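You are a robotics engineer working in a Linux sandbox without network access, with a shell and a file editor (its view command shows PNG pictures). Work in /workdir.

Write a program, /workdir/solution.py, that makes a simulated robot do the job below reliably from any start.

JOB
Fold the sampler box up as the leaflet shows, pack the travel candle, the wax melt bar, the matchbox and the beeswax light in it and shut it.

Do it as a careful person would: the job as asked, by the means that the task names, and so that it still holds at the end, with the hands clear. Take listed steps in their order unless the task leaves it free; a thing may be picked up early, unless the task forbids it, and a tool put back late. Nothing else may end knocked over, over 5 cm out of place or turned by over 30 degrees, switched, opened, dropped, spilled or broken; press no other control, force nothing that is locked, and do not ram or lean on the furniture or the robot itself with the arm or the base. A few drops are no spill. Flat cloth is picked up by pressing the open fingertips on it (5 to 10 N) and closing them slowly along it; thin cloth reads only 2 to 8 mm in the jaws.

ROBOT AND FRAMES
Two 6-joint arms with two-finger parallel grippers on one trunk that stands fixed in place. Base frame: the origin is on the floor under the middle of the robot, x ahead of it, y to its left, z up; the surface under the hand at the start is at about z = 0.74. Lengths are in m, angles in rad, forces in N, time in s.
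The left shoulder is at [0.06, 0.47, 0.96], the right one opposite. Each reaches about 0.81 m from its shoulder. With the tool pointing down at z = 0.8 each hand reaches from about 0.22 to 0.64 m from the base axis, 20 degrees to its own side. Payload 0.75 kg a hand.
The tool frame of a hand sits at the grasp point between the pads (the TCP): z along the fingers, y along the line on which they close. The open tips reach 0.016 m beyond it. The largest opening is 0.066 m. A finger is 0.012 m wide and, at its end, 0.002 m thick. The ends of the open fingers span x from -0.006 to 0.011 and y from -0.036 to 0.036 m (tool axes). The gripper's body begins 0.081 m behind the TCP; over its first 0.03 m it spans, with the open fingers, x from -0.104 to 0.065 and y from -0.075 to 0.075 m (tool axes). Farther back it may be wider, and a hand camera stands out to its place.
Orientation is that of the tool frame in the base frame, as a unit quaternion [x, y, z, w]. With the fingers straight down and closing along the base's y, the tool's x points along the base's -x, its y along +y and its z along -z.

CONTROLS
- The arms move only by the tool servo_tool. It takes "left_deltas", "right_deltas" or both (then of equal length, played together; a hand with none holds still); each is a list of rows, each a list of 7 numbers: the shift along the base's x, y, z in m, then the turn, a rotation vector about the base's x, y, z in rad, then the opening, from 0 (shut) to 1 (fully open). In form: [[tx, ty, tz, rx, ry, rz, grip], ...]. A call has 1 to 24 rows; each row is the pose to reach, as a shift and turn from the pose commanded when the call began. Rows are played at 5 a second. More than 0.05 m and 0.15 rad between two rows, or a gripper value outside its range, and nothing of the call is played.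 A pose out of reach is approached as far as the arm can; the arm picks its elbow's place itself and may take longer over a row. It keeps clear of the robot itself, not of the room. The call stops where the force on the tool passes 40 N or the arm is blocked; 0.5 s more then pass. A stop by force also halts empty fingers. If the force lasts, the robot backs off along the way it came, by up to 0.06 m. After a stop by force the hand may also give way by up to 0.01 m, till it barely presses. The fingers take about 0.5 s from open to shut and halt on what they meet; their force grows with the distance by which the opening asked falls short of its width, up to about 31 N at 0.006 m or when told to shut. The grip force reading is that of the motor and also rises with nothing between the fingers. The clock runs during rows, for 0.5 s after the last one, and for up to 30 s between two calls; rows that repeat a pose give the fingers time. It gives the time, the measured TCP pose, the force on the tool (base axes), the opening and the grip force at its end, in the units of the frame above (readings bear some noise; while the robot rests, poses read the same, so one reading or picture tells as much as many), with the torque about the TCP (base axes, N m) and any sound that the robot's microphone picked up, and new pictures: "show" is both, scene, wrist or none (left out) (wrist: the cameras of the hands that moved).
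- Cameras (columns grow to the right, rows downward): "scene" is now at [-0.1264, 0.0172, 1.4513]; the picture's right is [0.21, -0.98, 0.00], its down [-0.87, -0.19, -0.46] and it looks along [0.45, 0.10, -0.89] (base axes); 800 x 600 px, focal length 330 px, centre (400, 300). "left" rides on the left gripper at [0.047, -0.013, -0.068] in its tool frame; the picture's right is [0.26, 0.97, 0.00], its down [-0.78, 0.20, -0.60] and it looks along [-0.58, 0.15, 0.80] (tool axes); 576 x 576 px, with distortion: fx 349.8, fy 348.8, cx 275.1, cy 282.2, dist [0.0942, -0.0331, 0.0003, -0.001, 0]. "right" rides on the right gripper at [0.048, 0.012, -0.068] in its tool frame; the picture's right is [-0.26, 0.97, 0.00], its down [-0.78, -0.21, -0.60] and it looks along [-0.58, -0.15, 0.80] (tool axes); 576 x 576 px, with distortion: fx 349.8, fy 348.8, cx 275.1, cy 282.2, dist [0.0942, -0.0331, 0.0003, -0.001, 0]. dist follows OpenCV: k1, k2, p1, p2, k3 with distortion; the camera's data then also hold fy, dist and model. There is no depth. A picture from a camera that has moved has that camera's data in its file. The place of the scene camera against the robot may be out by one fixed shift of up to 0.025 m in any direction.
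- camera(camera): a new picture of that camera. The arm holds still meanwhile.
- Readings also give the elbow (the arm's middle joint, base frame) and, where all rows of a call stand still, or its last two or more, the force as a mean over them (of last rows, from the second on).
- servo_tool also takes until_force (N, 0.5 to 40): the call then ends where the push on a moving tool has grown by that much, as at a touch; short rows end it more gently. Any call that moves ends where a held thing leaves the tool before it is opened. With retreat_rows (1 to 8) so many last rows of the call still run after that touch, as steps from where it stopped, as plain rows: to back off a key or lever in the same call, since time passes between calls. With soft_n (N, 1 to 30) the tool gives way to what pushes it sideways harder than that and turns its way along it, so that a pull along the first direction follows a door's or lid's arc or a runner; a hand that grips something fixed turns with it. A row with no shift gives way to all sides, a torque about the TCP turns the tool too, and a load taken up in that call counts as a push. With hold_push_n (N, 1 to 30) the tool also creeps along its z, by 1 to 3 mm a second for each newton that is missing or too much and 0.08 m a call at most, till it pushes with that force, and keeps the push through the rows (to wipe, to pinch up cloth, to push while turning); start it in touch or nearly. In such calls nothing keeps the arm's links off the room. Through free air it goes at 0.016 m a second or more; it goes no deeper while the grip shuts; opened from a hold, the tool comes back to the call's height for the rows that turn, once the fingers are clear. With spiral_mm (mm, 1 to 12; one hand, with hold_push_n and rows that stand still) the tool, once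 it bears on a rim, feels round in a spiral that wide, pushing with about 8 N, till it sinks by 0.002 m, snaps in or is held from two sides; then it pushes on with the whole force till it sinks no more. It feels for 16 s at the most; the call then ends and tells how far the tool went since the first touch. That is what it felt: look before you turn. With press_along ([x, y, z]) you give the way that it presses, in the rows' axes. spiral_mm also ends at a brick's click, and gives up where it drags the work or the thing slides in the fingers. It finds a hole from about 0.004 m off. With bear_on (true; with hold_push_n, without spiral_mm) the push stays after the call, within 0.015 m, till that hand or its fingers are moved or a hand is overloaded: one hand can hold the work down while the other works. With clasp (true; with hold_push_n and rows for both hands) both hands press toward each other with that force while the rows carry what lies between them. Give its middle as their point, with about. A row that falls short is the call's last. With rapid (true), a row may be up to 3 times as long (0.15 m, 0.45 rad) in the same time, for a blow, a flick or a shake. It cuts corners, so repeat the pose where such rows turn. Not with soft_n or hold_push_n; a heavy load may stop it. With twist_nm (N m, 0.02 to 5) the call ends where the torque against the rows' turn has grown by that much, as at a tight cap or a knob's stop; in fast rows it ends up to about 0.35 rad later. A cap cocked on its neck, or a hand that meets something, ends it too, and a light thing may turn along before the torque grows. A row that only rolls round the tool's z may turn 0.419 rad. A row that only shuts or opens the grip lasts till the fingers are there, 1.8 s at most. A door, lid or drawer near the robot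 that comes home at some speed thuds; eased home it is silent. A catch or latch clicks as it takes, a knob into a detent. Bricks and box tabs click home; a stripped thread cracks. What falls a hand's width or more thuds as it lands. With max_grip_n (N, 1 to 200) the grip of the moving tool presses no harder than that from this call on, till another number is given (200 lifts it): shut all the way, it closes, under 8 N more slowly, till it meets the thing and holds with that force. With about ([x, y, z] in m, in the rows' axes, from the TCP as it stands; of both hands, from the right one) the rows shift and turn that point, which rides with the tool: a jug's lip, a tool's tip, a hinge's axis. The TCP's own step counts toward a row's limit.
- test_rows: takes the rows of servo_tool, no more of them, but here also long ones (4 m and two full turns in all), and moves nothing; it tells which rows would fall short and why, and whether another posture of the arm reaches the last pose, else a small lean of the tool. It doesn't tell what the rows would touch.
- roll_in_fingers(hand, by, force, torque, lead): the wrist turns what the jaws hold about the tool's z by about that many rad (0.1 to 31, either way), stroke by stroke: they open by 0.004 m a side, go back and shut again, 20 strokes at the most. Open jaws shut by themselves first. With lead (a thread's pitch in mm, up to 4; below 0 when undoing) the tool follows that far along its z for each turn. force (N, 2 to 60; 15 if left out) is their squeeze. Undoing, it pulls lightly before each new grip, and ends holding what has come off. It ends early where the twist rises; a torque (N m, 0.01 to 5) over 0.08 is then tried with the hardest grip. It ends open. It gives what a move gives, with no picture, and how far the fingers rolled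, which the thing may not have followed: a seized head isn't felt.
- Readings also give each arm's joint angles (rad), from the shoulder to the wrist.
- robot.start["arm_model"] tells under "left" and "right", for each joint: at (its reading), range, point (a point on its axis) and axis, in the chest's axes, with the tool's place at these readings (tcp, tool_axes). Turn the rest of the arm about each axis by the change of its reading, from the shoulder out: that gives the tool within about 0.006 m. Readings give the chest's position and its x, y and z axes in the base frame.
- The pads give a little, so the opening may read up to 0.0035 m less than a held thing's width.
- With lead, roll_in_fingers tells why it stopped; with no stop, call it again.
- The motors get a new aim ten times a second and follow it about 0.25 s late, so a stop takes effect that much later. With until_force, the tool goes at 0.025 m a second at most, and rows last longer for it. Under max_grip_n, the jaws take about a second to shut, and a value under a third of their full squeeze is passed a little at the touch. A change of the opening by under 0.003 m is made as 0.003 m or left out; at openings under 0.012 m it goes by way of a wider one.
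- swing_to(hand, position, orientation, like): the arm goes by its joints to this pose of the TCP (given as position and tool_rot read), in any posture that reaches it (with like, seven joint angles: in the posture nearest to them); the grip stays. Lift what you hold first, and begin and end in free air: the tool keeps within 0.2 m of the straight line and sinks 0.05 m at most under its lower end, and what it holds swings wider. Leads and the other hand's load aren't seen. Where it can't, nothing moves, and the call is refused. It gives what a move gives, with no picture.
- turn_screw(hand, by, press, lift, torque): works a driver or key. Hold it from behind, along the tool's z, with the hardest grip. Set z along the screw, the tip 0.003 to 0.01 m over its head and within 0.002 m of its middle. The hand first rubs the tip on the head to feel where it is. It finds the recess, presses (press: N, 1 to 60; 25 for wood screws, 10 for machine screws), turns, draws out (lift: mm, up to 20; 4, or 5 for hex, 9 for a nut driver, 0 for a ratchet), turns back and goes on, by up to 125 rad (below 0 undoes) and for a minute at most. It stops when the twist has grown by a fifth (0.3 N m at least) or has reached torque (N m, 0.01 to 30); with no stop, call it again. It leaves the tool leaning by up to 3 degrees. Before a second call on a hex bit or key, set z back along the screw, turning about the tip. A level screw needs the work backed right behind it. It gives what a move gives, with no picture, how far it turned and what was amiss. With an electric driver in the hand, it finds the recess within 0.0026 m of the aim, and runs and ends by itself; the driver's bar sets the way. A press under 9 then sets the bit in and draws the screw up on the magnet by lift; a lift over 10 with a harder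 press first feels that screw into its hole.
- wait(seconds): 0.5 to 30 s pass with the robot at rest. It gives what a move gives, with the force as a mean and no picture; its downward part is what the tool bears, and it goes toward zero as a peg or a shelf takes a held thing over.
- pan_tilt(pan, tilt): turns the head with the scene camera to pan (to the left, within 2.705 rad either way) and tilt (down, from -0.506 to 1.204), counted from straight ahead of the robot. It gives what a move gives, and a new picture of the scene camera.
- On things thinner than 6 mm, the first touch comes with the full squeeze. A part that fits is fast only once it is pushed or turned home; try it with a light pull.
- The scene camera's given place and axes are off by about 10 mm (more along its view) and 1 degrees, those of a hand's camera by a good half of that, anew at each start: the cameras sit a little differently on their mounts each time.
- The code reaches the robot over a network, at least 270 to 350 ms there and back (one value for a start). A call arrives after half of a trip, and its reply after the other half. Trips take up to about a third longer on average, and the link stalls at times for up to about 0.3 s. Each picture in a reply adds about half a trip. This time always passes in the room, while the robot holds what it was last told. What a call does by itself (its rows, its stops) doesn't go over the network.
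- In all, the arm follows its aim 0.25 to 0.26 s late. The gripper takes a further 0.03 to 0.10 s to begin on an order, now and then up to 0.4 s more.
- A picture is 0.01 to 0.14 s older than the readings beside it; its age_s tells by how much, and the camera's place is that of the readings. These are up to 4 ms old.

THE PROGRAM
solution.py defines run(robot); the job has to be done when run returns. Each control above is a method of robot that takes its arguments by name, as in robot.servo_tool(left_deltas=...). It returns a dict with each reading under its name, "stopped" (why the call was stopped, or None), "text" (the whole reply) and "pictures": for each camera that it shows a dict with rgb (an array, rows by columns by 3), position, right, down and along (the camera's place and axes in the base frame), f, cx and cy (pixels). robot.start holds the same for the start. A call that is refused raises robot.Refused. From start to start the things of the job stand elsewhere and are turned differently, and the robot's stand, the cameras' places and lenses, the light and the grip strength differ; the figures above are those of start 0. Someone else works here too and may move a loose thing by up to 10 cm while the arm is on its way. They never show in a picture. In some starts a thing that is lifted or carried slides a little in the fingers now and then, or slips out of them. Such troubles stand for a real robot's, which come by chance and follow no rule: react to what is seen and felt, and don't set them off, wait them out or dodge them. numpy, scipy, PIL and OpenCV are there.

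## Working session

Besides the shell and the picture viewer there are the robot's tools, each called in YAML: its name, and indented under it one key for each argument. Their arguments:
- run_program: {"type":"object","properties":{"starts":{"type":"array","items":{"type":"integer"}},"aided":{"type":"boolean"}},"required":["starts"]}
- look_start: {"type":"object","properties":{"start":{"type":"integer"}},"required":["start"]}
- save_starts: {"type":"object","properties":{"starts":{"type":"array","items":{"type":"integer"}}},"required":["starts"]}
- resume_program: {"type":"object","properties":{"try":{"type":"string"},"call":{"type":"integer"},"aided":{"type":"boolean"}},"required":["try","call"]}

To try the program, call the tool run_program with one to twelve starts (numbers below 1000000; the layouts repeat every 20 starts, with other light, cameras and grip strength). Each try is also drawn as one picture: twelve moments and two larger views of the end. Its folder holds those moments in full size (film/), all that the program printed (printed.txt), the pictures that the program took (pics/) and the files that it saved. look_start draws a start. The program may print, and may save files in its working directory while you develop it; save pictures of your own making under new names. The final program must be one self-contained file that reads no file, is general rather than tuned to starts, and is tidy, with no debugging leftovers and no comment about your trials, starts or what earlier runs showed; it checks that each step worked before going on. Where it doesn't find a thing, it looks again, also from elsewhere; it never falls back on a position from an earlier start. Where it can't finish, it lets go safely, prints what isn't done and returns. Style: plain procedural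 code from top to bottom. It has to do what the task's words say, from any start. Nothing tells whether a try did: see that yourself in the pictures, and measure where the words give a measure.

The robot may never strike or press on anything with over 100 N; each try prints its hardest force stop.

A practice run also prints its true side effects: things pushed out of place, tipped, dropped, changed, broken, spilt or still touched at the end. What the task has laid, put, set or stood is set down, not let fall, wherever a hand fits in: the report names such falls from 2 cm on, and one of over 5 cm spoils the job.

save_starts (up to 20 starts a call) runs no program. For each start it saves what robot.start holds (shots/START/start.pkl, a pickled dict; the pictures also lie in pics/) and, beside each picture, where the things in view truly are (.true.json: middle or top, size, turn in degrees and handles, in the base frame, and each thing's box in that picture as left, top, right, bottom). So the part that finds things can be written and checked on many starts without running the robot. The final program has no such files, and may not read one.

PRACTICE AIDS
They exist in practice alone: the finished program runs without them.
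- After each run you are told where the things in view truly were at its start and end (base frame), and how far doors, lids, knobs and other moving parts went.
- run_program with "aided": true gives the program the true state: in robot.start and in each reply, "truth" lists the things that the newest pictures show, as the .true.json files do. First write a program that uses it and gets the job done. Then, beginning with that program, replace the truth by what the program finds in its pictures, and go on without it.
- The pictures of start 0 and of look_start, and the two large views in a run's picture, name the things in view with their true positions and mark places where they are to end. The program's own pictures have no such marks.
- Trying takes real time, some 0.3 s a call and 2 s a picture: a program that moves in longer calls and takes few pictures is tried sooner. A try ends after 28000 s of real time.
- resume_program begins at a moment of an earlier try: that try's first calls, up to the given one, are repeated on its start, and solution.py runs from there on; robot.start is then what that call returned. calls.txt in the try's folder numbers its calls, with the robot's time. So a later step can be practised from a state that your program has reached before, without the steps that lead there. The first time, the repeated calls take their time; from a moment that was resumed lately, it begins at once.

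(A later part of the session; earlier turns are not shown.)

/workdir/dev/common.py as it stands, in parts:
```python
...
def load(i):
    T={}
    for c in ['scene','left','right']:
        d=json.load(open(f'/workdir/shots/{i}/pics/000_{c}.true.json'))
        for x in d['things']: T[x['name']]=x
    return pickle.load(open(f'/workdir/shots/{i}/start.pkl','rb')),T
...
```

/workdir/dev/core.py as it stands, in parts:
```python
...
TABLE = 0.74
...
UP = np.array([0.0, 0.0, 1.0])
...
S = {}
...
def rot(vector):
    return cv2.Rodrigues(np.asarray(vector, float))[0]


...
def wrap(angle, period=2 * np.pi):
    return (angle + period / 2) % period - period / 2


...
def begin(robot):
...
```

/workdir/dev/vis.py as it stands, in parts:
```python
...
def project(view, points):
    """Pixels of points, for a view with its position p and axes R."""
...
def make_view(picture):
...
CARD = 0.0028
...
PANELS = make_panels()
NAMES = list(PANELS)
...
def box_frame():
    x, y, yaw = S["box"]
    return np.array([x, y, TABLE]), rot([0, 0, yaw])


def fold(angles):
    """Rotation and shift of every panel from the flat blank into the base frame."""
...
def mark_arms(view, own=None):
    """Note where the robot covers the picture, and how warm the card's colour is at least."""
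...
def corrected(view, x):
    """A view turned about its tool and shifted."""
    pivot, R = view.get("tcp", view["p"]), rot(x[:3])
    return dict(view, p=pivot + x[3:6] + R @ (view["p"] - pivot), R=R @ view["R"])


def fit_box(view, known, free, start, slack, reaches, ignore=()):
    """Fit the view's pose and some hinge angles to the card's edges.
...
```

resume_program:
  try: "073_start2"
  call: 564
  aided: true

```text
start 2: the program ran to its end; ended at 1393 s after 65 calls; force stops 0; side effects: none; picture: runs/077_start2/film.png
truly, at the start (base frame, m): sampler box middle [0.409, 0.002, 0.741], turned -174.0 degrees; travel candle middle [0.472, -0.392, 0.75], turned -117.0 degrees; sampler box inside top [0.409, 0.0, 0.743], turned -174.0 degrees; wax melt bar middle [0.298, -0.356, 0.749], turned -61.0 degrees; matchbox middle [0.671, -0.171, 0.748], turned 128.0 degrees; beeswax light middle [0.515, 0.232, 0.749], turned 166.0 degrees; sampler box right side middle [0.299, -0.009, 0.741], turned to 0.0 degrees (shut 90.0, open 0.0); sampler box front wall middle [0.398, 0.108, 0.741], turned to -0.0 degrees (shut 90.0, open 0.0); sampler box right front ear middle [0.288, 0.098, 0.741], turned to -0.0 degrees (shut 90.0, open 0.0); sampler box right lid wing middle [0.33, -0.218, 0.741], turned to 0.0 degrees (shut 90.0, open 0.0); sampler box wall top middle [0.396, 0.135, 0.741], turned to -0.0 degrees (shut 90.0, open 0.0); sampler box lid middle [0.43, -0.204, 0.741], turned to 0.0 degrees (shut 90.0, open 0.0); sampler box inner wall middle [0.393, 0.163, 0.741], turned to 0.0 degrees (shut 90.0, open 0.0); sampler box right back ear middle [0.31, -0.114, 0.741], turned to 0.0 degrees (shut 90.0, open 0.0); sampler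 box back wall middle [0.42, -0.104, 0.741], turned to -0.0 degrees (shut 90.0, open 0.0); sampler box lid flap middle [0.44, -0.3, 0.741], turned to 0.0 degrees (shut 90.0, open 0.0)
truly, at the end (base frame, m): sampler box middle [0.392, 0.132, 0.741], turned 179.0 degrees; travel candle middle [0.472, -0.392, 0.75], turned -117.0 degrees; sampler box inside top [0.392, 0.13, 0.743], turned 179.0 degrees; wax melt bar middle [0.361, -0.439, 0.749], turned -84.0 degrees; matchbox middle [0.671, -0.171, 0.748], turned 128.0 degrees; beeswax light middle [0.419, 0.42, 0.749], turned 166.0 degrees; sampler box wall top middle [0.394, 0.21, 0.791], turned to 86.3 degrees (shut 90.0, open 0.0); sampler box front wall middle [0.394, 0.214, 0.766], turned to 89.4 degrees (shut 90.0, open 0.0); sampler box inner wall middle [0.394, 0.206, 0.767], turned to 92.8 degrees (shut 90.0, open 0.0); sampler box left front ear middle [0.451, 0.209, 0.766], turned to 89.6 degrees (shut 90.0, open 0.0); sampler box right front ear middle [0.336, 0.211, 0.766], turned to 89.6 degrees (shut 90.0, open 0.0); sampler box lid flap middle [0.387, -0.114, 0.863], turned to 86.0 degrees (shut 90.0, open 0.0); sampler box left side middle [0.478, 0.13, 0.766], turned to 90.7 degrees (shut 90.0, open 0.0); sampler box right side middle [0.305, 0.133, 0.766], turned to 89.1 degrees (shut 90.0, open 0.0); sampler box left back ear middle [0.449, 0.052, 0.766], turned to 88.2 degrees (shut 90.0, open 0.0); sampler box right back ear middle [0.331, 0.051, 0.766], turned to 83.0 degrees (shut 90.0, open 0.0)
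truly, parts that move: sampler box right side turns from 90 (shut) to 0 (open) degrees: 0 at the start, 0 to 90.5 on the way, 89.1 at the end; sampler box front wall turns from 90 (shut) to 0 (open) degrees: -0 at the start, -0 to 90.4 on the way, 89.4 at the end; sampler box right front ear turns from 90 (shut) to 0 (open) degrees: -0 at the start, -0 to 89.6 on the way, 89.6 at the end; sampler box right lid wing turns from 90 (shut) to 0 (open) degrees: 0 at the start, 0 to 87.3 on the way, 87.2 at the end; sampler box wall top turns from 90 (shut) to 0 (open) degrees: -0 at the start, -0 to 87.2 on the way, 86.3 at the end; sampler box lid turns from 90 (shut) to 0 (open) degrees: 0 at the start, -0.3 to 16.1 on the way, 2.8 at the end; sampler box inner wall turns from 90 (shut) to 0 (open) degrees: 0 at the start, 0 to 93.4 on the way, 92.8 at the end; sampler box right back ear turns from 90 (shut) to 0 (open) degrees: 0 at the start, 0 to 86.4 on the way, 83 at the end
#566 look l 0.94 rot=(0.1 -0.1 -0.3) d=(0.9 -4.9 -1.0)  TRUE wing-=88 box=(402 22 1) -180
#578 look l 0.94 rot=(-0.0 -0.0 -0.3) d=(-1.2 -3.4 -0.4)  TRUE  box=(388 1 1) -180
#585 look r 0.69 rot=(0.5 -0.5 0.0) d=(0.6 3.0 -3.7)  TRUE  box=(386 1 1) -180
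== saved a at call 585 t=1285.1
#590 lifted r tip=(-4.8 186.6 173.6) miss=(5.0 -5.9 -8.5) F=(7 3 -9) w=2.4  TRUE back=46 lid=12 flap=82 bear+=86 bear-=87 box=(388 5 3) -179 tilt=2
#592 eased r tip=(-2.2 251.7 104.6) miss=(0.4 -3.5 1.0) F=(-3 -10 -5) w=2.4  TRUE back=24 lid=5 flap=90 bear+=84 box=(390 4 3) 179 tilt=2
#598 look r 0.63 rot=(0.4 0.1 0.6) d=(-2.7 -1.0 -4.4) back=-2[13, 16] lid=5[0, 0] TRUE back=17 box=(390 4 0) 179
== saved b at call 599 t=1323.5
#600 look l 0.93 rot=(-0.1 -0.0 0.4) d=(1.0 -5.7 -0.9)  TRUE  box=(390 4 0) 179
#612 shut r tip=(1.4 164.8 147.1) miss=(1.3 0.6 -3.5) F=(0 2 -4) w=0.0  TRUE back=50 lid=15 box=(390 10 2) 179 tilt=1
#613 shut r tip=(0.2 81.9 173.6) miss=(0.2 1.5 -2.3) F=(5 4 0) w=0.0  TRUE back=78 box=(389 10 3) 179 tilt=2
#614 shut r tip=(1.4 62.1 171.4) miss=(1.3 2.4 -2.4) F=(5 4 0) w=0.0  TRUE back=84 box=(389 10 2) 179 tilt=1
== saved c at call 616 t=1361.5
#617 shut r tip=(3.5 22.7 157.6) miss=(1.6 2.5 -1.5) F=(5 6 -0) w=0.0  TRUE back=34 lid=5 box=(401 155 0) 175
#618 shut r tip=(4.1 1.2 140.8) miss=(2.3 3.2 -0.8) F=(6 6 -1) w=0.0  TRUE  box=(401 155 0) 175
#619 shut r tip=(3.8 -19.4 113.0) miss=(2.3 2.9 -2.6) F=(6 9 0) w=0.0  TRUE  box=(401 155 0) 175
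#620 shut r tip=(2.1 -32.9 83.2) miss=(1.1 2.6 -1.4) F=(7 8 2) w=0.0  TRUE  box=(401 155 0) 175
#621 shut r tip=(0.6 -38.7 68.5) miss=(-0.0 0.0 -0.6) F=(4 6 2) w=0.0  TRUE  box=(401 155 0) 175
#622 shut r tip=(2.1 -37.3 49.7) miss=(1.8 2.4 -1.5) F=(-2 -2 2) w=0.0  TRUE  box=(401 155 0) 175
#623 press r tip=(6.4 -28.7 32.8) miss=(4.3 3.8 -4.3) F=(1 2 2) w=0.0  TRUE  box=(401 155 0) 175
== saved d at call 624 t=1380.7
   released TRUE  box=(401 155 0) 175
   end TRUE lid=3 flap=86 box=(392 132 0) 179
== saved z at call 629 t=1392.4
```

```bash
cd /workdir; cat > dev/t21.py <<'EOF'
import json,cv2,numpy as np,glob
N=['travel candle','wax melt bar','matchbox','beeswax light']
rows=[]
for nm in N:
    r=[]
    for i in range(20):
        im=cv2.imread(f'shots/{i}/pics/000_scene.png'); t={x['name']:x for x in json.load(open(f'shots/{i}/pics/000_scene.true.json'))['things']}
        if nm not in t: r.append(np.zeros((72,72,3),np.uint8)); continue
        b=t[nm]['box']; cx,cy=(b[0]+b[2])//2,(b[1]+b[3])//2
        r.append(cv2.resize(im[cy-24:cy+24,cx-24:cx+24],(72,72),interpolation=cv2.INTER_CUBIC))
    rows.append(np.hstack(r))
top=np.vstack(rows)
rows=[]
for nm in N:
    r=[]
    for f in sorted(glob.glob('shots/*/pics/000_[lr]*.true.json')+glob.glob('runs/*/pics/*_[lr]*.true.json')):
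        t={x['name']:x for x in json.load(open(f))['things']}
        if nm in t:
            b=t[nm]['box']; cx,cy=(b[0]+b[2])//2,(b[1]+b[3])//2
            if 72<=cx<=504 and 72<=cy<=504: r.append(cv2.imread(f.replace('.true.json','.png'))[cy-72:cy+72,cx-72:cx+72])
    print(nm,len(r)); r=(r+[np.zeros((144,144,3),np.uint8)]*10)[:10]; rows.append(np.hstack(r))
cv2.imwrite('pics/m.png',np.vstack([top]+rows))
EOF
python3 dev/t21.py
```

```text
Traceback (most recent call last):
  File "/workdir/dev/t21.py", line 9, in <module>
    b=t[nm]['box']; cx,cy=(b[0]+b[2])//2,(b[1]+b[3])//2
      ~~~~~^^^^^^^
KeyError: 'box'
```

View /workdir/pics/m.png

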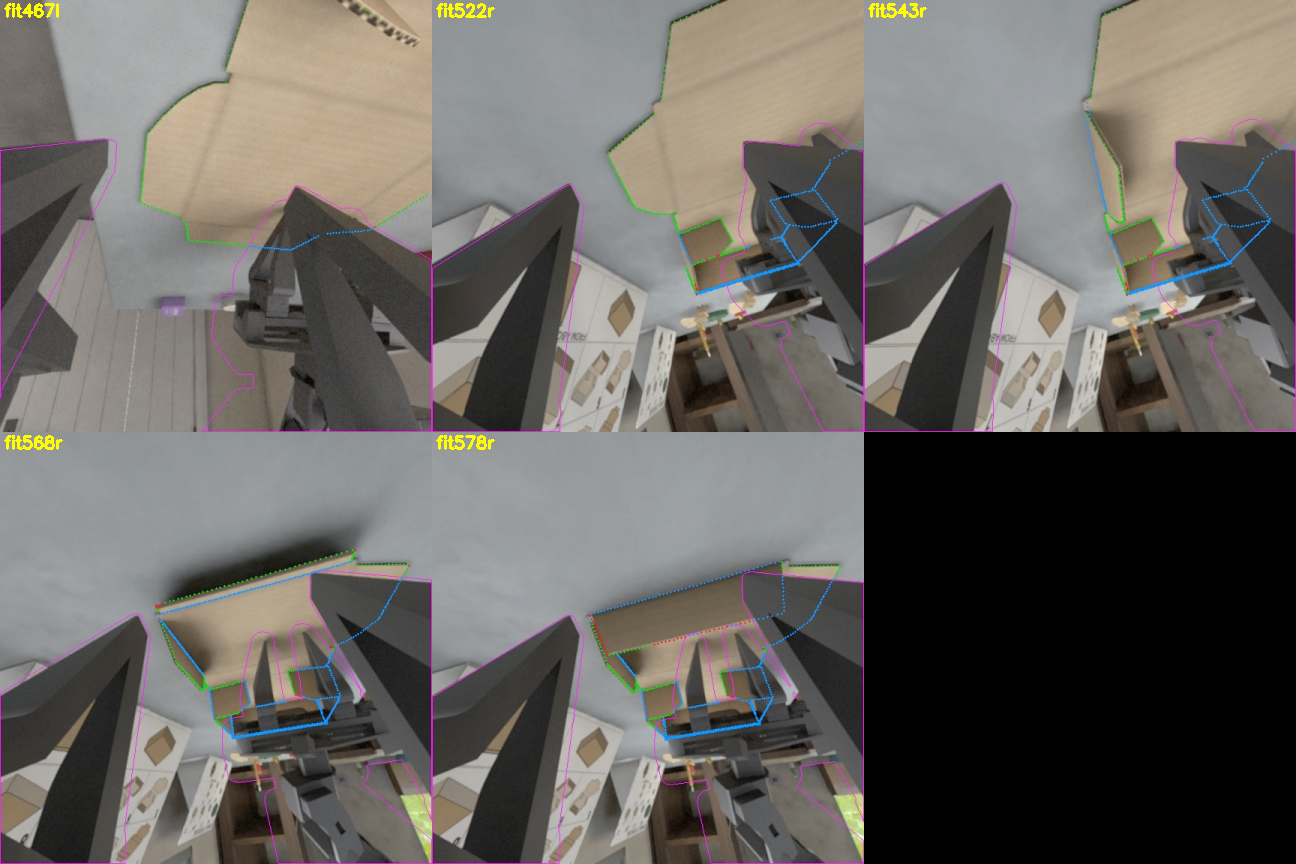

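```bash
cd /workdir; cat shots/0/pics/000_scene.json; echo; cat > dev/t21.py <<'EOF'
import sys; sys.path.insert(0,'dev')
from vis import *
import json,glob,pickle
N=['travel candle','wax melt bar','matchbox','beeswax light']
rows=[]
for nm in N:
    r=[]
    for i in range(20):
        im=cv2.imread(f'shots/{i}/pics/000_scene.png'); t={x['name']:x for x in json.load(open(f'shots/{i}/pics/000_scene.true.json'))['things']}
        if 'box' not in t.get(nm,{}): r.append(np.zeros((72,72,3),np.uint8)); continue
        b=t[nm]['box']; cx,cy=(b[0]+b[2])//2,(b[1]+b[3])//2
        r.append(cv2.resize(im[cy-24:cy+24,cx-24:cx+24],(72,72),interpolation=cv2.INTER_CUBIC))
    rows.append(np.hstack(r))
top=np.vstack(rows)
rows=[]
for nm in N:
    r=[]
    for f in sorted(glob.glob('shots/*/pics/000_[lr]*.true.json')+glob.glob('runs/*/pics/*_[lr]*.true.json')):
        t={x['name']:x for x in json.load(open(f))['things']}
        if 'box' in t.get(nm,{}):
            b=t[nm]['box']; cx,cy=(b[0]+b[2])//2,(b[1]+b[3])//2
            if 72<=cx<=504 and 72<=cy<=504: r.append(cv2.imread(f.replace('.true.json','.png'))[cy-72:cy+72,cx-72:cx+72])
    print(nm,len(r)); r=(r+[np.zeros((144,144,3),np.uint8)]*10)[:10]; rows.append(np.hstack(r))
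cv2.imwrite('pics/m.png',np.vstack([top]+rows))
EOF
python3 dev/t21.py
```

```text
{"position": [-0.1264, 0.0172, 1.4513], "right": [0.2089, -0.9779, 0.0], "down": [-0.8667, -0.1851, -0.4632], "along": [0.453, 0.0967, -0.8863], "f": 330.1, "cx": 400.0, "cy": 300.0, "age_s": 0.033}
travel candle 16
wax melt bar 14
matchbox 17
beeswax light 11
```

View /workdir/pics/m.png

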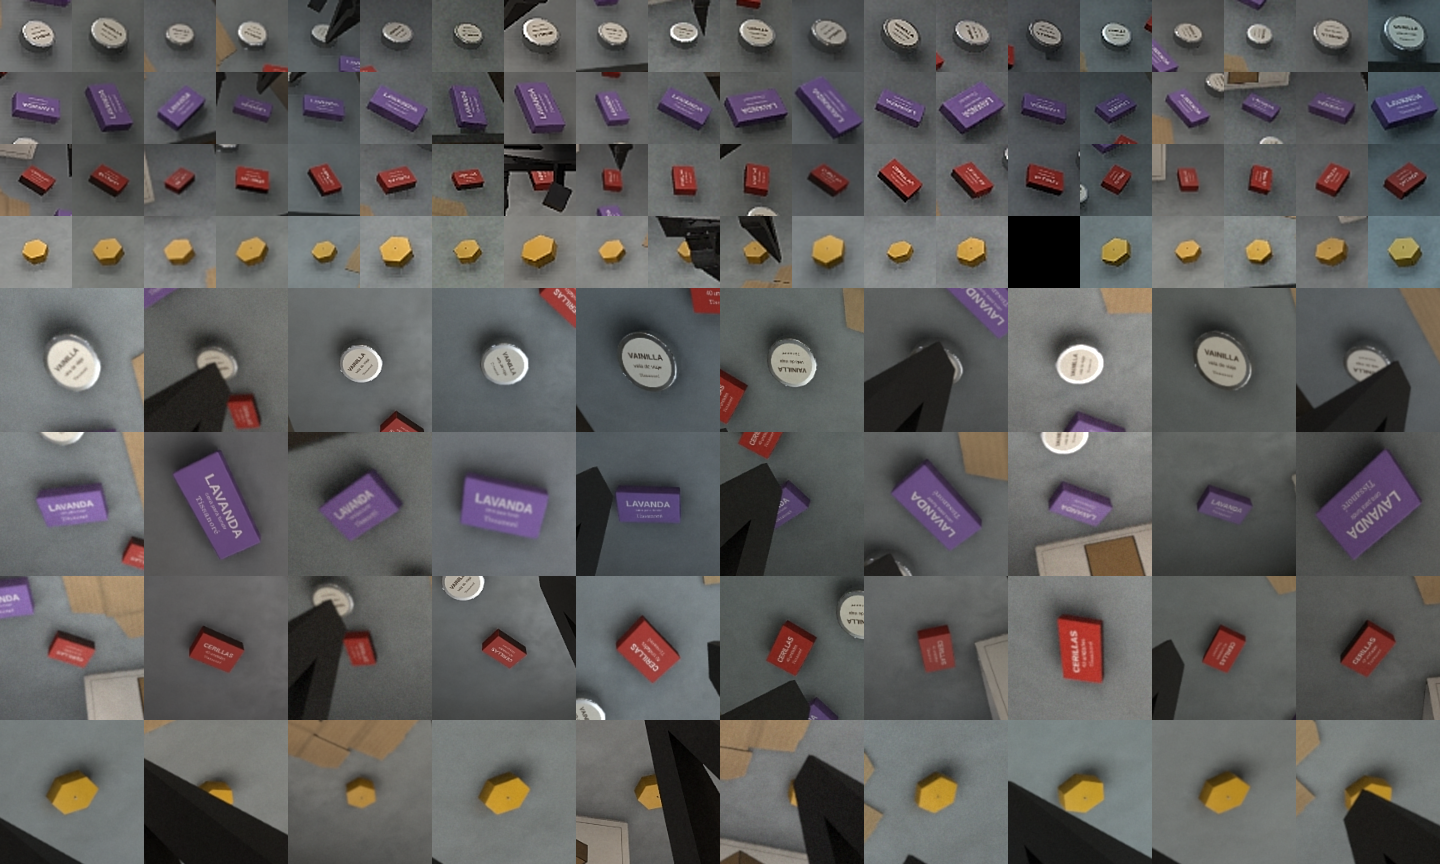

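```bash
cd /workdir; cat > dev/t22.py <<'EOF'
import sys; sys.path.insert(0,'dev')
from vis import *
import json,glob,pickle
N=['travel candle','wax melt bar','matchbox','beeswax light','sampler box']
D={n:[] for n in N}; T=[]
for i in range(20):
  for cam in ('scene','left','right'):
    im=cv2.imread(f'shots/{i}/pics/000_{cam}.png')[...,::-1].astype(float); t={x['name']:x for x in json.load(open(f'shots/{i}/pics/000_{cam}.true.json'))['things']}
    for nm in N:
        if 'box' not in t.get(nm,{}): continue
        b=t[nm]['box']; cx,cy=(b[0]+b[2])//2,(b[1]+b[3])//2; r=max(2,min(b[2]-b[0],b[3]-b[1])//4); R=(b[2]-b[0])*(1 if nm!='sampler box' else 2)
        if min(cx,cy)<r or min(im.shape[1]-cx,im.shape[0]-cy)<r: continue
        c=np.median(im[cy-r:cy+r+1,cx-r:cx+r+1].reshape(-1,3),0)
        s=im[max(0,cy-R):cy+R,max(0,cx-R):cx+R].reshape(-1,3); s=s[(s.mean(1)>60)&(s[:,0]<1.1*s[:,2])]
        if c.max()<70 or len(s)<50: continue
        g=np.median(s,0); L=np.log((c+8)/(g+8)); D[nm].append([L[0]-L[1],L[2]-L[1],L.mean()]); Lg=np.log(g+8); T.append([Lg[0]-Lg[1],Lg[2]-Lg[1],g.mean()])
for k,v in list(D.items())+[('table',T)]: print(k,len(v),'\n',np.percentile(v,[0,5,50,95,100],axis=0).T.round(2))
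ims=[cv2.resize(cv2.imread(f'shots/{i}/pics/000_scene.png')[60:400,150:750],(360,204),interpolation=cv2.INTER_AREA) for i in range(20)]
cv2.imwrite('pics/m.png',(255*(np.vstack([np.hstack(ims[r:r+4]) for r in range(0,20,4)])/255.)**0.8).astype(np.uint8))
EOF
python3 dev/t22.py
```

```text
travel candle 37 
 [[-0.14  0.05  0.06  0.08  0.08]
 [-0.42 -0.09 -0.07 -0.05 -0.05]
 [ 0.09  0.45  0.51  0.55  0.56]]
wax melt bar 38 
 [[0.02 0.17 0.23 0.27 0.27]
 [0.03 0.29 0.38 0.44 0.45]
 [0.01 0.01 0.06 0.12 0.15]]
matchbox 37 
 [[ 0.63  0.65  0.83  0.99  1.08]
 [-0.16 -0.14 -0.09 -0.06 -0.04]
 [-0.39 -0.36 -0.22 -0.08 -0.01]]
beeswax light 35 
 [[ 0.23  0.24  0.26  0.3   0.31]
 [-1.16 -1.14 -0.71 -0.6  -0.55]
 [-0.7  -0.2   0.03  0.12  0.14]]
sampler box 49 
 [[ 0.16  0.16  0.18  0.2   0.21]
 [-0.29 -0.28 -0.27 -0.24 -0.23]
 [-0.06 -0.02  0.07  0.21  0.26]]
table 196 
 [[-1.7000e-01 -8.0000e-02 -2.0000e-02  2.0000e-02  3.1000e-01]
 [-5.0000e-02 -3.0000e-02  0.0000e+00  6.0000e-02  3.4000e-01]
 [ 7.1330e+01  7.7580e+01  1.0033e+02  1.3108e+02  1.6200e+02]]
```

View /workdir/pics/m.png

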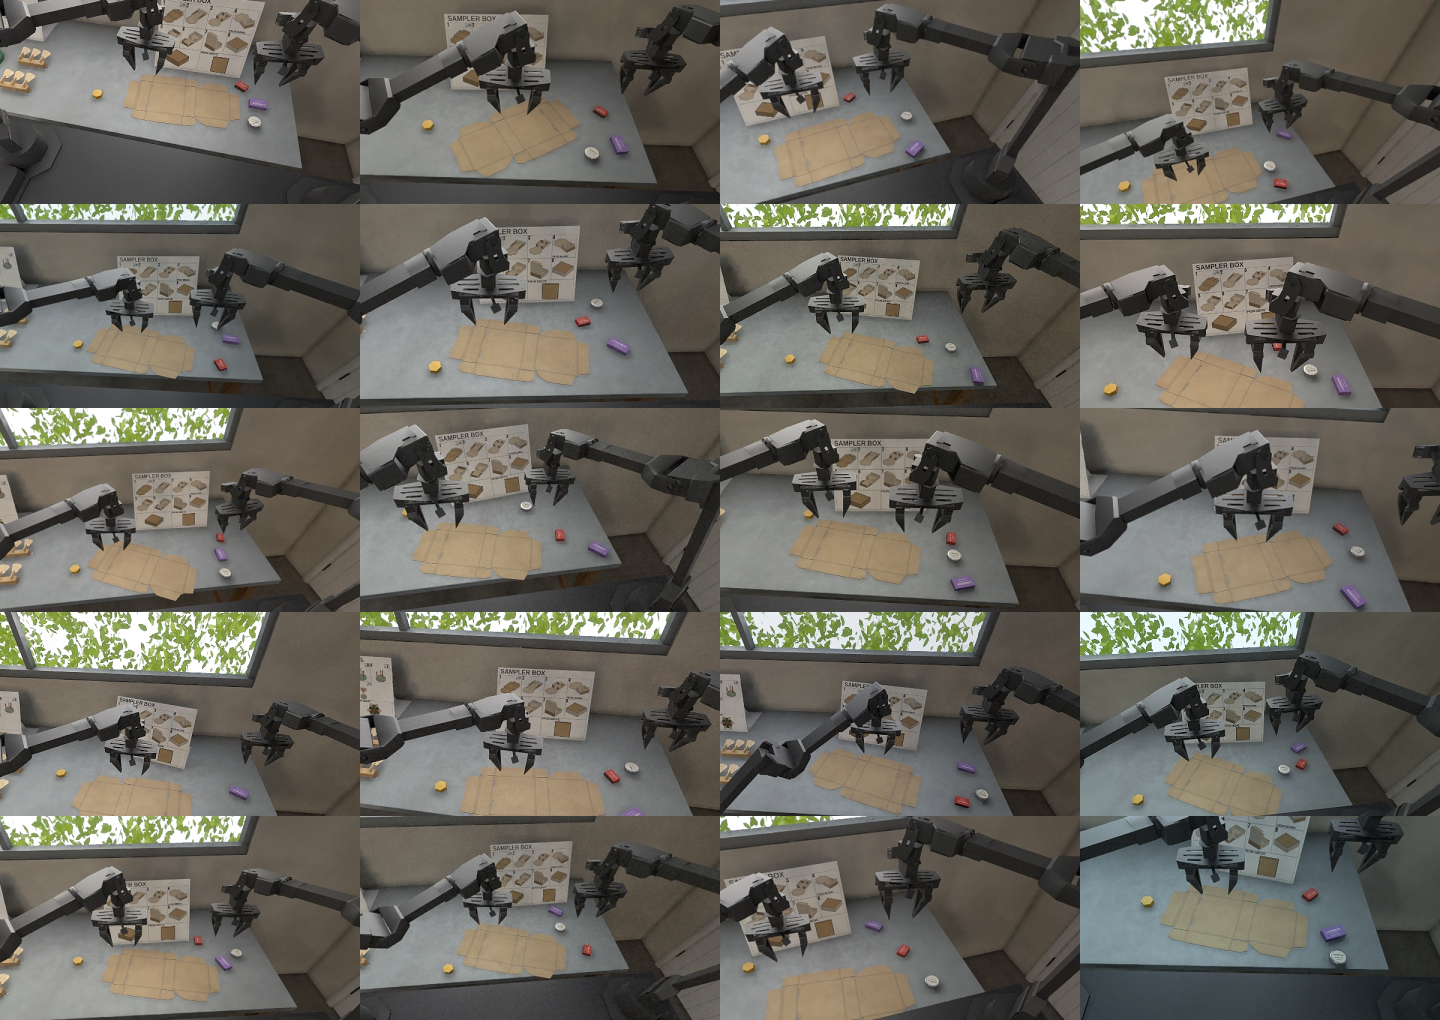

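```bash
cd /workdir; cat > dev/t23.py <<'EOF'
import json,numpy as np
N=['travel candle','wax melt bar','matchbox','beeswax light']
for i in range(20):
    t={}
    for cam in ('scene','left','right'): t.update({x['name']:x for x in json.load(open(f'shots/{i}/pics/000_{cam}.true.json'))['things']})
    s=f"{i:2d} box {t['sampler box']['centre'][0]:.2f} {t['sampler box']['centre'][1]:5.2f} {t['sampler box']['yaw']:5.0f} |"
    for nm in N:
        if nm not in t: s+=' ?'; continue
        c=np.array(t[nm]['centre'][:2]); sh=np.array([0.06,0.47*np.sign(c[1])]); d=c-sh; off=(t[nm]['yaw']-np.degrees(np.arctan2(d[1],d[0]))+90)%180-90
        s+=f" {c[0]:.2f} {c[1]:5.2f} r={np.linalg.norm(d):.2f}{'*' if np.linalg.norm(d)>0.57 else ' '}"+(f" {off:3.0f}" if nm in N[1:3] else '')+' |'
    print(s)
EOF
python3 dev/t23.py
```

```text
 0 box 0.47  0.06  -177 | 0.41 -0.32 r=0.38  | 0.52 -0.34 r=0.47   73 | 0.61 -0.27 r=0.58*  37 | 0.42  0.37 r=0.37  |
 1 box 0.48 -0.07    29 | 0.35 -0.29 r=0.34  | 0.40 -0.40 r=0.35   -5 | 0.57 -0.36 r=0.52   35 | 0.47  0.34 r=0.43  |
 2 box 0.41  0.00  -174 | 0.47 -0.39 r=0.42  | 0.30 -0.36 r=0.26  -87 | 0.67 -0.17 r=0.68* -78 | 0.52  0.23 r=0.51  |
 3 box 0.39  0.01  -174 | 0.38 -0.36 r=0.34  | 0.56 -0.52 r=0.50   57 | 0.28 -0.37 r=0.25   40 | 0.43  0.26 r=0.43  |
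 4 box 0.45  0.16   168 | 0.60 -0.30 r=0.57  | 0.51 -0.35 r=0.47   66 | 0.36 -0.28 r=0.36  -13 | 0.44  0.40 r=0.39  |
 5 box 0.45  0.03   169 | 0.67 -0.39 r=0.62* | 0.44 -0.41 r=0.39   43 | 0.57 -0.30 r=0.54   89 | 0.36  0.27 r=0.36  |
 6 box 0.46  0.02   162 | 0.50 -0.41 r=0.44  | 0.34 -0.47 r=0.28   -8 | 0.56 -0.29 r=0.53   78 | 0.45  0.34 r=0.41  |
 7 box 0.45  0.08   157 | 0.51 -0.29 r=0.49  | 0.45 -0.39 r=0.40   -9 | 0.66 -0.18 r=0.66* -18 | 0.42  0.43 r=0.37  |
 8 box 0.47  0.04   155 | 0.35 -0.40 r=0.30  | 0.47 -0.42 r=0.41   -7 | 0.59 -0.47 r=0.53  -17 | 0.46  0.29 r=0.43  |
 9 box 0.46  0.08   166 | 0.66 -0.23 r=0.65* | 0.37 -0.48 r=0.31   45 | 0.47 -0.34 r=0.43  -29 | 0.69  0.32 r=0.65* |
10 box 0.46  0.15   171 | 0.43 -0.30 r=0.40  | 0.31 -0.32 r=0.29   73 | 0.52 -0.31 r=0.49  -30 | 0.63  0.31 r=0.59* |
11 box 0.42  0.00  -161 | 0.52 -0.42 r=0.46  | 0.33 -0.36 r=0.29    8 | 0.64 -0.39 r=0.59*  34 | 0.32  0.27 r=0.33  |
12 box 0.41  0.04    -4 | 0.35 -0.40 r=0.30  | 0.50 -0.36 r=0.45   47 | 0.31 -0.27 r=0.32    2 | 0.54  0.48 r=0.48  |
13 box 0.41  0.08  -174 | 0.60 -0.38 r=0.55  | 0.37 -0.33 r=0.34  -78 | 0.55 -0.29 r=0.52   11 | 0.40  0.36 r=0.36  |
14 box 0.43 -0.01   -17 | 0.37 -0.45 r=0.31  | 0.52 -0.42 r=0.46   66 | 0.33 -0.36 r=0.29   51 | 0.45  0.38 r=0.40  |
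15 box 0.41  0.04   152 | 0.42 -0.32 r=0.39  | 0.55 -0.44 r=0.49  -69 | 0.44 -0.41 r=0.39  -55 | 0.34  0.33 r=0.31  |
16 box 0.46 -0.00   169 | 0.54 -0.45 r=0.48  | 0.48 -0.37 r=0.43    7 | 0.64 -0.28 r=0.61* -22 | 0.53  0.31 r=0.50  |
17 box 0.42 -0.01   164 | 0.51 -0.34 r=0.47  | 0.63 -0.34 r=0.59*  35 | 0.36 -0.43 r=0.30  -31 | 0.31  0.22 r=0.35  |
18 box 0.33  0.03   175 | 0.30 -0.38 r=0.26  | 0.66 -0.25 r=0.64*  28 | 0.48 -0.33 r=0.44  -66 | 0.55  0.28 r=0.52  |
19 box 0.45  0.06   169 | 0.28 -0.34 r=0.26  | 0.38 -0.34 r=0.34   87 | 0.55 -0.29 r=0.52  -70 | 0.50  0.32 r=0.47  |
```

```bash
cd /workdir; cat > dev/find.py <<'EOF'
from vis import *

# ---------------------------------------------------------------- finding things

def ring(corners, radius):
    angles = 2 * np.pi * (np.arange(corners) + 0.5) / corners
    return radius * np.c_[np.cos(angles), np.sin(angles)]


def prism(outline, bottom, top):
    return np.array([(*point, z) for point in outline for z in (bottom, top)])


# Shape is the part that shows the colour; grips are the ways to close the fingers, as turn from its x axis and width.
ITEMS = {
    "wax melt bar": dict(shape=prism(ring(4, 2 ** 0.5) * [0.0375, 0.021], 0, 0.019), radius=0.043, period=180, grips=[(90, 0.042)]),
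    "matchbox": dict(shape=prism(ring(4, 2 ** 0.5) * [0.0265, 0.018], 0, 0.017), radius=0.032, period=180, grips=[(90, 0.036), (0, 0.053)]),
    "travel candle": dict(shape=prism(ring(16, 0.0235), 0.021, 0.021), radius=0.027, period=1, grips=[(a, 0.054) for a in range(0, 180, 15)]),
    "beeswax light": dict(shape=prism(ring(6, 0.023), 0, 0.018), radius=0.023, period=60, grips=[(a, 0.040) for a in (0, 60, 120)]),
}


def flatten(view, image, centre, half, step):
    """A picture as seen from above on the table's plane: rows go along x and columns along y."""
    ticks = np.arange(-half, half + 1) * step
    points = np.stack(np.meshgrid(centre[0] + ticks, centre[1] + ticks, [TABLE], indexing="ij"), -1)[:, :, 0]
    ahead = (points - view["p"]) @ view["R"][:, 2] > 0.6 * np.linalg.norm(points - view["p"], axis=-1)
    pixels = np.where(ahead[..., None], project(view, points), -9).astype(np.float32)
    return cv2.remap(image.astype(np.float32), pixels, None, cv2.INTER_LINEAR)


def tones(view):
    """How much redder, bluer and brighter than the table each pixel is."""
    level = np.log(cv2.GaussianBlur(view["rgb"].astype(np.float32), (0, 0), 0.8) + 8)
    tone = np.dstack([level[..., 0] - level[..., 1], level[..., 2] - level[..., 1], level.mean(2)])
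    flat = flatten(view, tone * (view["arm"] < 0.5)[..., None], (0.46, 0), 120, 0.004)[75:165]
    flat = flat[flat[..., 2] > np.log(60)]
    if view["camera"] not in S["table"]:
        warmth = flat[:, 0] - flat[:, 1]
        S["table"][view["camera"]] = np.median(flat[warmth < np.percentile(warmth, 10) + 0.1], 0)
    table = S["table"][view["camera"]]
    like = flat[np.abs(flat[:, :2] - table[:2]).max(1, initial=0) < 0.05]
    return np.moveaxis(tone - (np.r_[table[:2], np.median(like[:, 2])] if len(like) > 500 else table), 2, 0)


def likeness(view, name):
    """From 1 where a pixel has the colour of a thing to -1 where it has not, and 0 where the picture cannot tell."""
    if "tones" not in view:
        view["tones"] = tones(view)
    red, blue, bright = view["tones"]
    margin = {
        "box": lambda: np.minimum(red - blue - 0.25, -blue - 0.6 * red - 0.03) / 0.08,
        "table": lambda: np.minimum(0.075 - np.hypot(red, blue), 0.4 * (0.4 - np.abs(bright + 0.1))) / 0.02,
        "wax melt bar": lambda: np.minimum(red - 0.07, blue - 0.14) / 0.06,
        "matchbox": lambda: (red + 0.5 * blue - 0.36) / 0.1,
        "travel candle": lambda: np.minimum(bright - 0.2, 2 * (0.28 - np.abs(red - blue))) / 0.08,
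        "beeswax light": lambda: (-blue - 0.45 - np.maximum(0, -0.4 * bright)) / 0.08,
    }[name]()
    return np.clip(margin, -1, 1) * (view["arm"] < 0.5) * (view["grey"] > 28)


def shadow(view, parts, place):
    """Where convex parts, standing at a place (x, y, turn), hide the table's plane from a camera."""
    outlines = []
    for part in parts:
        points = part @ rot(place[2] * UP).T + [*place[:2], TABLE] - view["p"]
        outlines.append((view["p"] + points * ((TABLE - view["p"][2]) / np.minimum(points[:, 2:], -0.02)))[:, :2])
    return outlines


def paint(outlines, centre, half, step):
    image = np.zeros((2 * half + 1,) * 2, np.uint8)
    for outline in outlines:
        corners = np.round(16 * ((outline - centre[:2]) / step + half)).astype(np.int32)[:, ::-1]
        cv2.fillConvexPoly(image, cv2.convexHull(np.ascontiguousarray(corners)), 1, shift=4)
    return image


def locate(view, name, parts, guess, reach, turns, step):
    """The place near a guess at which a shape matches a colour best, and how well (1 at most)."""
    size = int(max(np.abs(outline - guess[:2]).max() for a in turns for outline in shadow(view, parts, guess + a * UP)) / step) + 7
    margin = int(reach / step)
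    flat, best = flatten(view, likeness(view, name), guess, size + margin, step), (-1.0, guess)
    for angle in turns:
        inside = paint(shadow(view, parts, guess + angle * UP), guess, size, step)
        border = cv2.dilate(inside, np.ones((3, 3)), iterations=5) - inside
        votes = cv2.matchTemplate(flat, (0.6 * inside / inside.sum() - 0.4 * border / border.sum()).astype(np.float32), cv2.TM_CCORR)
        at = np.unravel_index(votes.argmax(), votes.shape)
        best = max(best, (votes[at], guess + np.r_[(np.array(at) - margin) * step, angle]), key=lambda entry: entry[0])
    return best[1], best[0]


def find_item(view, name, guess, reach):
    """An item's place and turn in a picture, or None."""
    item = ITEMS[name]
    place = locate(view, name, [item["shape"]], guess, reach, np.radians(np.arange(0, item["period"], 30)), 0.003)[0]
    for turns in (np.arange(0, item["period"], 12), np.arange(-9, 10, 3) if item["period"] > 1 else [0]):
        place, score = locate(view, name, [item["shape"]], place, 0.012, np.radians(turns), 0.0012)
    S["score"] = score
    return place if score > 0.5 else None


def box_parts():
    """The panels as they are folded, in the box frame."""
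    origin, axes = box_frame()
    return [(prism(PANELS[name]["outline"], 0, CARD) @ R.T + t - origin) @ axes for name, R, t in zip(NAMES, *fold(S["angles"]))]


def find_box(view, guess, reach, turn_by):
    """The box's place and turn in a picture, and how well it matches."""
    parts = box_parts()
    place = locate(view, "box", parts, guess, reach, np.radians(np.arange(-turn_by, turn_by + 1, 4)), 0.006)[0]
    return locate(view, "box", parts, place, 0.02, np.radians(np.arange(-3, 3.1, 1)), 0.0025)
EOF
cat > dev/t24.py <<'EOF'
import sys; sys.path.insert(0,'dev')
from find import *
import json,pickle,time
class Rb: pass
for i in range(20):
    r=Rb(); r.start=pickle.load(open(f'shots/{i}/start.pkl','rb')); begin(r); S.update(table={},angles={},box=np.array([0.43,0.0,0.0]))
    t={}
    for cam in ('scene','left','right'): t.update({x['name']:x for x in json.load(open(f'shots/{i}/pics/000_{cam}.true.json'))['things']})
    T=lambda n:np.r_[t[n]['centre'][:2],np.radians(t[n]['yaw'])]
    v=make_view(r.start['pictures']['scene']); v['camera']='scene'; mark_arms(v); t0=time.time()
    b,sc=find_box(v,S['box'],0.3,180); e=b-T('sampler box')
    s=f"{i:2d} box {sc:.2f} {e[0]*1000:3.0f} {e[1]*1000:3.0f} {np.degrees(wrap(e[2])):4.1f}"
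    S['box']=T('sampler box'); x=fit_box(v,{},(),np.r_[0,0,0,-e[:2],0],(0.015,0.02),(6,4,3,2,2)); v=corrected(v,x[0]); s+=f" fit {x[2]:.2f} |"
    for nm in ITEMS:
        p=find_item(v,nm,np.array([0.5,0,0]),0.62); s+=f" {S['score']:.2f}"
        if p is not None and nm in t: e=p-T(nm); s+=f" {e[0]*1000:3.0f} {e[1]*1000:3.0f} {np.degrees(wrap(e[2],np.radians(ITEMS[nm]['period']))):3.0f}"
        s+=' |'
    print(s,round(time.time()-t0,1))
print(np.degrees(S['arm']['left']['range']).round(0))
EOF
python3 dev/t24.py
```

```text
 0 box 0.91  16   9  0.0 fit 0.96 | 0.87  -2  -2  -2 | 0.74   1  -3  -3 | 0.41 | 0.64   6   4 -28 | 0.4
 1 box 0.83   2  -6 -1.0 fit 0.94 | 0.88  -2  -2  -1 | 0.75   1  -4  -2 | 0.83  -1   2  -0 | 0.20 | 0.4
 2 box 0.94   9  22  0.0 fit 0.98 | 0.88  -0  -1   1 | 0.74   5   1   7 | 0.66   0   2  -0 | 0.57   1   3   8 | 0.3
 3 box 0.66 -15  34  1.0 fit 0.96 | 0.73  -4  -2  -3 | 0.81  -2  -0   2 | 0.74  -2   2   0 | 0.17 | 0.4
 4 box 0.80   4  -8  1.0 fit 0.94 | 0.84  -1  -4   0 | 0.80   0  -2  -2 | 0.26 | 0.61   5   3 -15 | 0.4
 5 box 0.87   9  -9  1.0 fit 0.98 | 0.89  -3  -1   0 | 0.79   1  -2   1 | 0.20 | 0.66   5   2   4 | 0.4
 6 box 0.79   2  -3  0.0 fit 0.95 | 0.86  -5  -1   0 | 0.77  -1  -2   1 | 0.19 | 0.64   6   2  -0 | 0.4
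 7 box 0.69  19  16  1.0 fit 1.00 | 0.90   7  -2   0 | 0.56 -207 -205  -2 | 0.20 | 0.72  -4   1 -23 | 0.3
 8 box 0.61  25 -44  1.0 fit 0.91 | 0.86   0  -1   0 | 0.48 | 0.60  -0   2  -0 | 0.58   3   2  -4 | 0.3
 9 box 0.81  17  31  0.0 fit 0.94 | 0.86   2   0  -2 | 0.86   2  -1   2 | 0.61   0   2   0 | 0.17 | 0.4
10 box 0.89  -4  23  1.0 fit 0.95 | 0.86  -0  -1   0 | 0.51 -216  -1 -67 | 0.76  -0   2   0 | 0.47 | 0.3
11 box 0.80 -13 -10 -1.0 fit 0.96 | 0.91  -1  -2   0 | 0.74   0  -3   3 | 0.64  -3   1   0 | 0.71   2   4  26 | 0.4
12 box 0.89   3  16 -1.0 fit 0.97 | 0.87   2  -3  -1 | 0.82   0  -3   1 | 0.41 | 0.20 | 0.4
13 box 0.57  18 -26  2.0 fit 0.94 | 0.91   1  -1   0 | 0.79   4  -2   2 | 0.61   1   2   0 | 0.72   2   2  17 | 0.3
14 box 0.65  24  13  1.0 fit 0.89 | 0.87  -1  -3   0 | 0.80  -1  -2  -2 | 0.63  -2  -1  -0 | 0.19 | 0.4
15 box 0.75   8  -4  1.0 fit 0.85 | 0.85   3  -5  -1 | 0.83   0  -3   1 | 0.79  -1   1  -0 | 0.72   1   2  25 | 0.4
16 box 0.87  16  -9  1.0 fit 0.97 | 0.87   0  -1   1 | 0.85   1  -1  -2 | 0.19 | 0.57   7   3 -16 | 0.4
17 box 0.82  10  -1 -1.0 fit 0.92 | 0.83   5  -1   0 | 0.83   2  -1   0 | 0.69   2   2   0 | 0.65   3   2  10 | 0.3
18 box 0.85 -18   8  0.0 fit 0.78 | 0.87  -0  -2   0 | 0.87  -1  -3   2 | 0.74  -1   1  -0 | 0.65   3   0  25 | 0.4
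19 box 0.83   9   6  0.0 fit 0.99 | 0.86   2  -1  -1 | 0.84   4  -0   4 | 0.65   2   0  -0 | 0.67  -1   3 -12 | 0.3
[[-173.  173.]
 [-102.   68.]
 [   4.  176.]
 [-173.  173.]
 [-103.  124.]
 [-173.  173.]]
```

```bash
cd /workdir; cat > dev/t25.py <<'EOF'
import sys; sys.path.insert(0,'dev')
from find import *
import json,pickle,time
class Rb: pass
rows=[]
for i in (0,4,5,6,7,12,16,1,3,10):
    r=Rb(); r.start=pickle.load(open(f'shots/{i}/start.pkl','rb')); begin(r); S.update(table={},angles={},box=np.array([0.43,0.0,0.0]))
    v=make_view(r.start['pictures']['scene']); v['camera']='scene'; mark_arms(v)
    a=flatten(v,v['rgb']*(1-0.5*v['arm'][...,None]),(0.5,0),200,0.003)[100:300][::-1,::-1]
    L=np.dstack([flatten(v,likeness(v,n),(0.5,0),200,0.003)[100:300][::-1,::-1] for n in ('beeswax light','travel candle','table')])
    rows.append(np.hstack([a[...,::-1]*1.3,(L[...,::-1]+1)*127]))
cv2.imwrite('pics/m.png',np.hstack([np.vstack(rows[:5]),np.vstack(rows[5:])]))
EOF
python3 dev/t25.py
```

```text
[ WARN:0@1.082] global loadsave.cpp:1063 imwrite_ Unsupported depth image for selected encoder is fallbacked to CV_8U.
```

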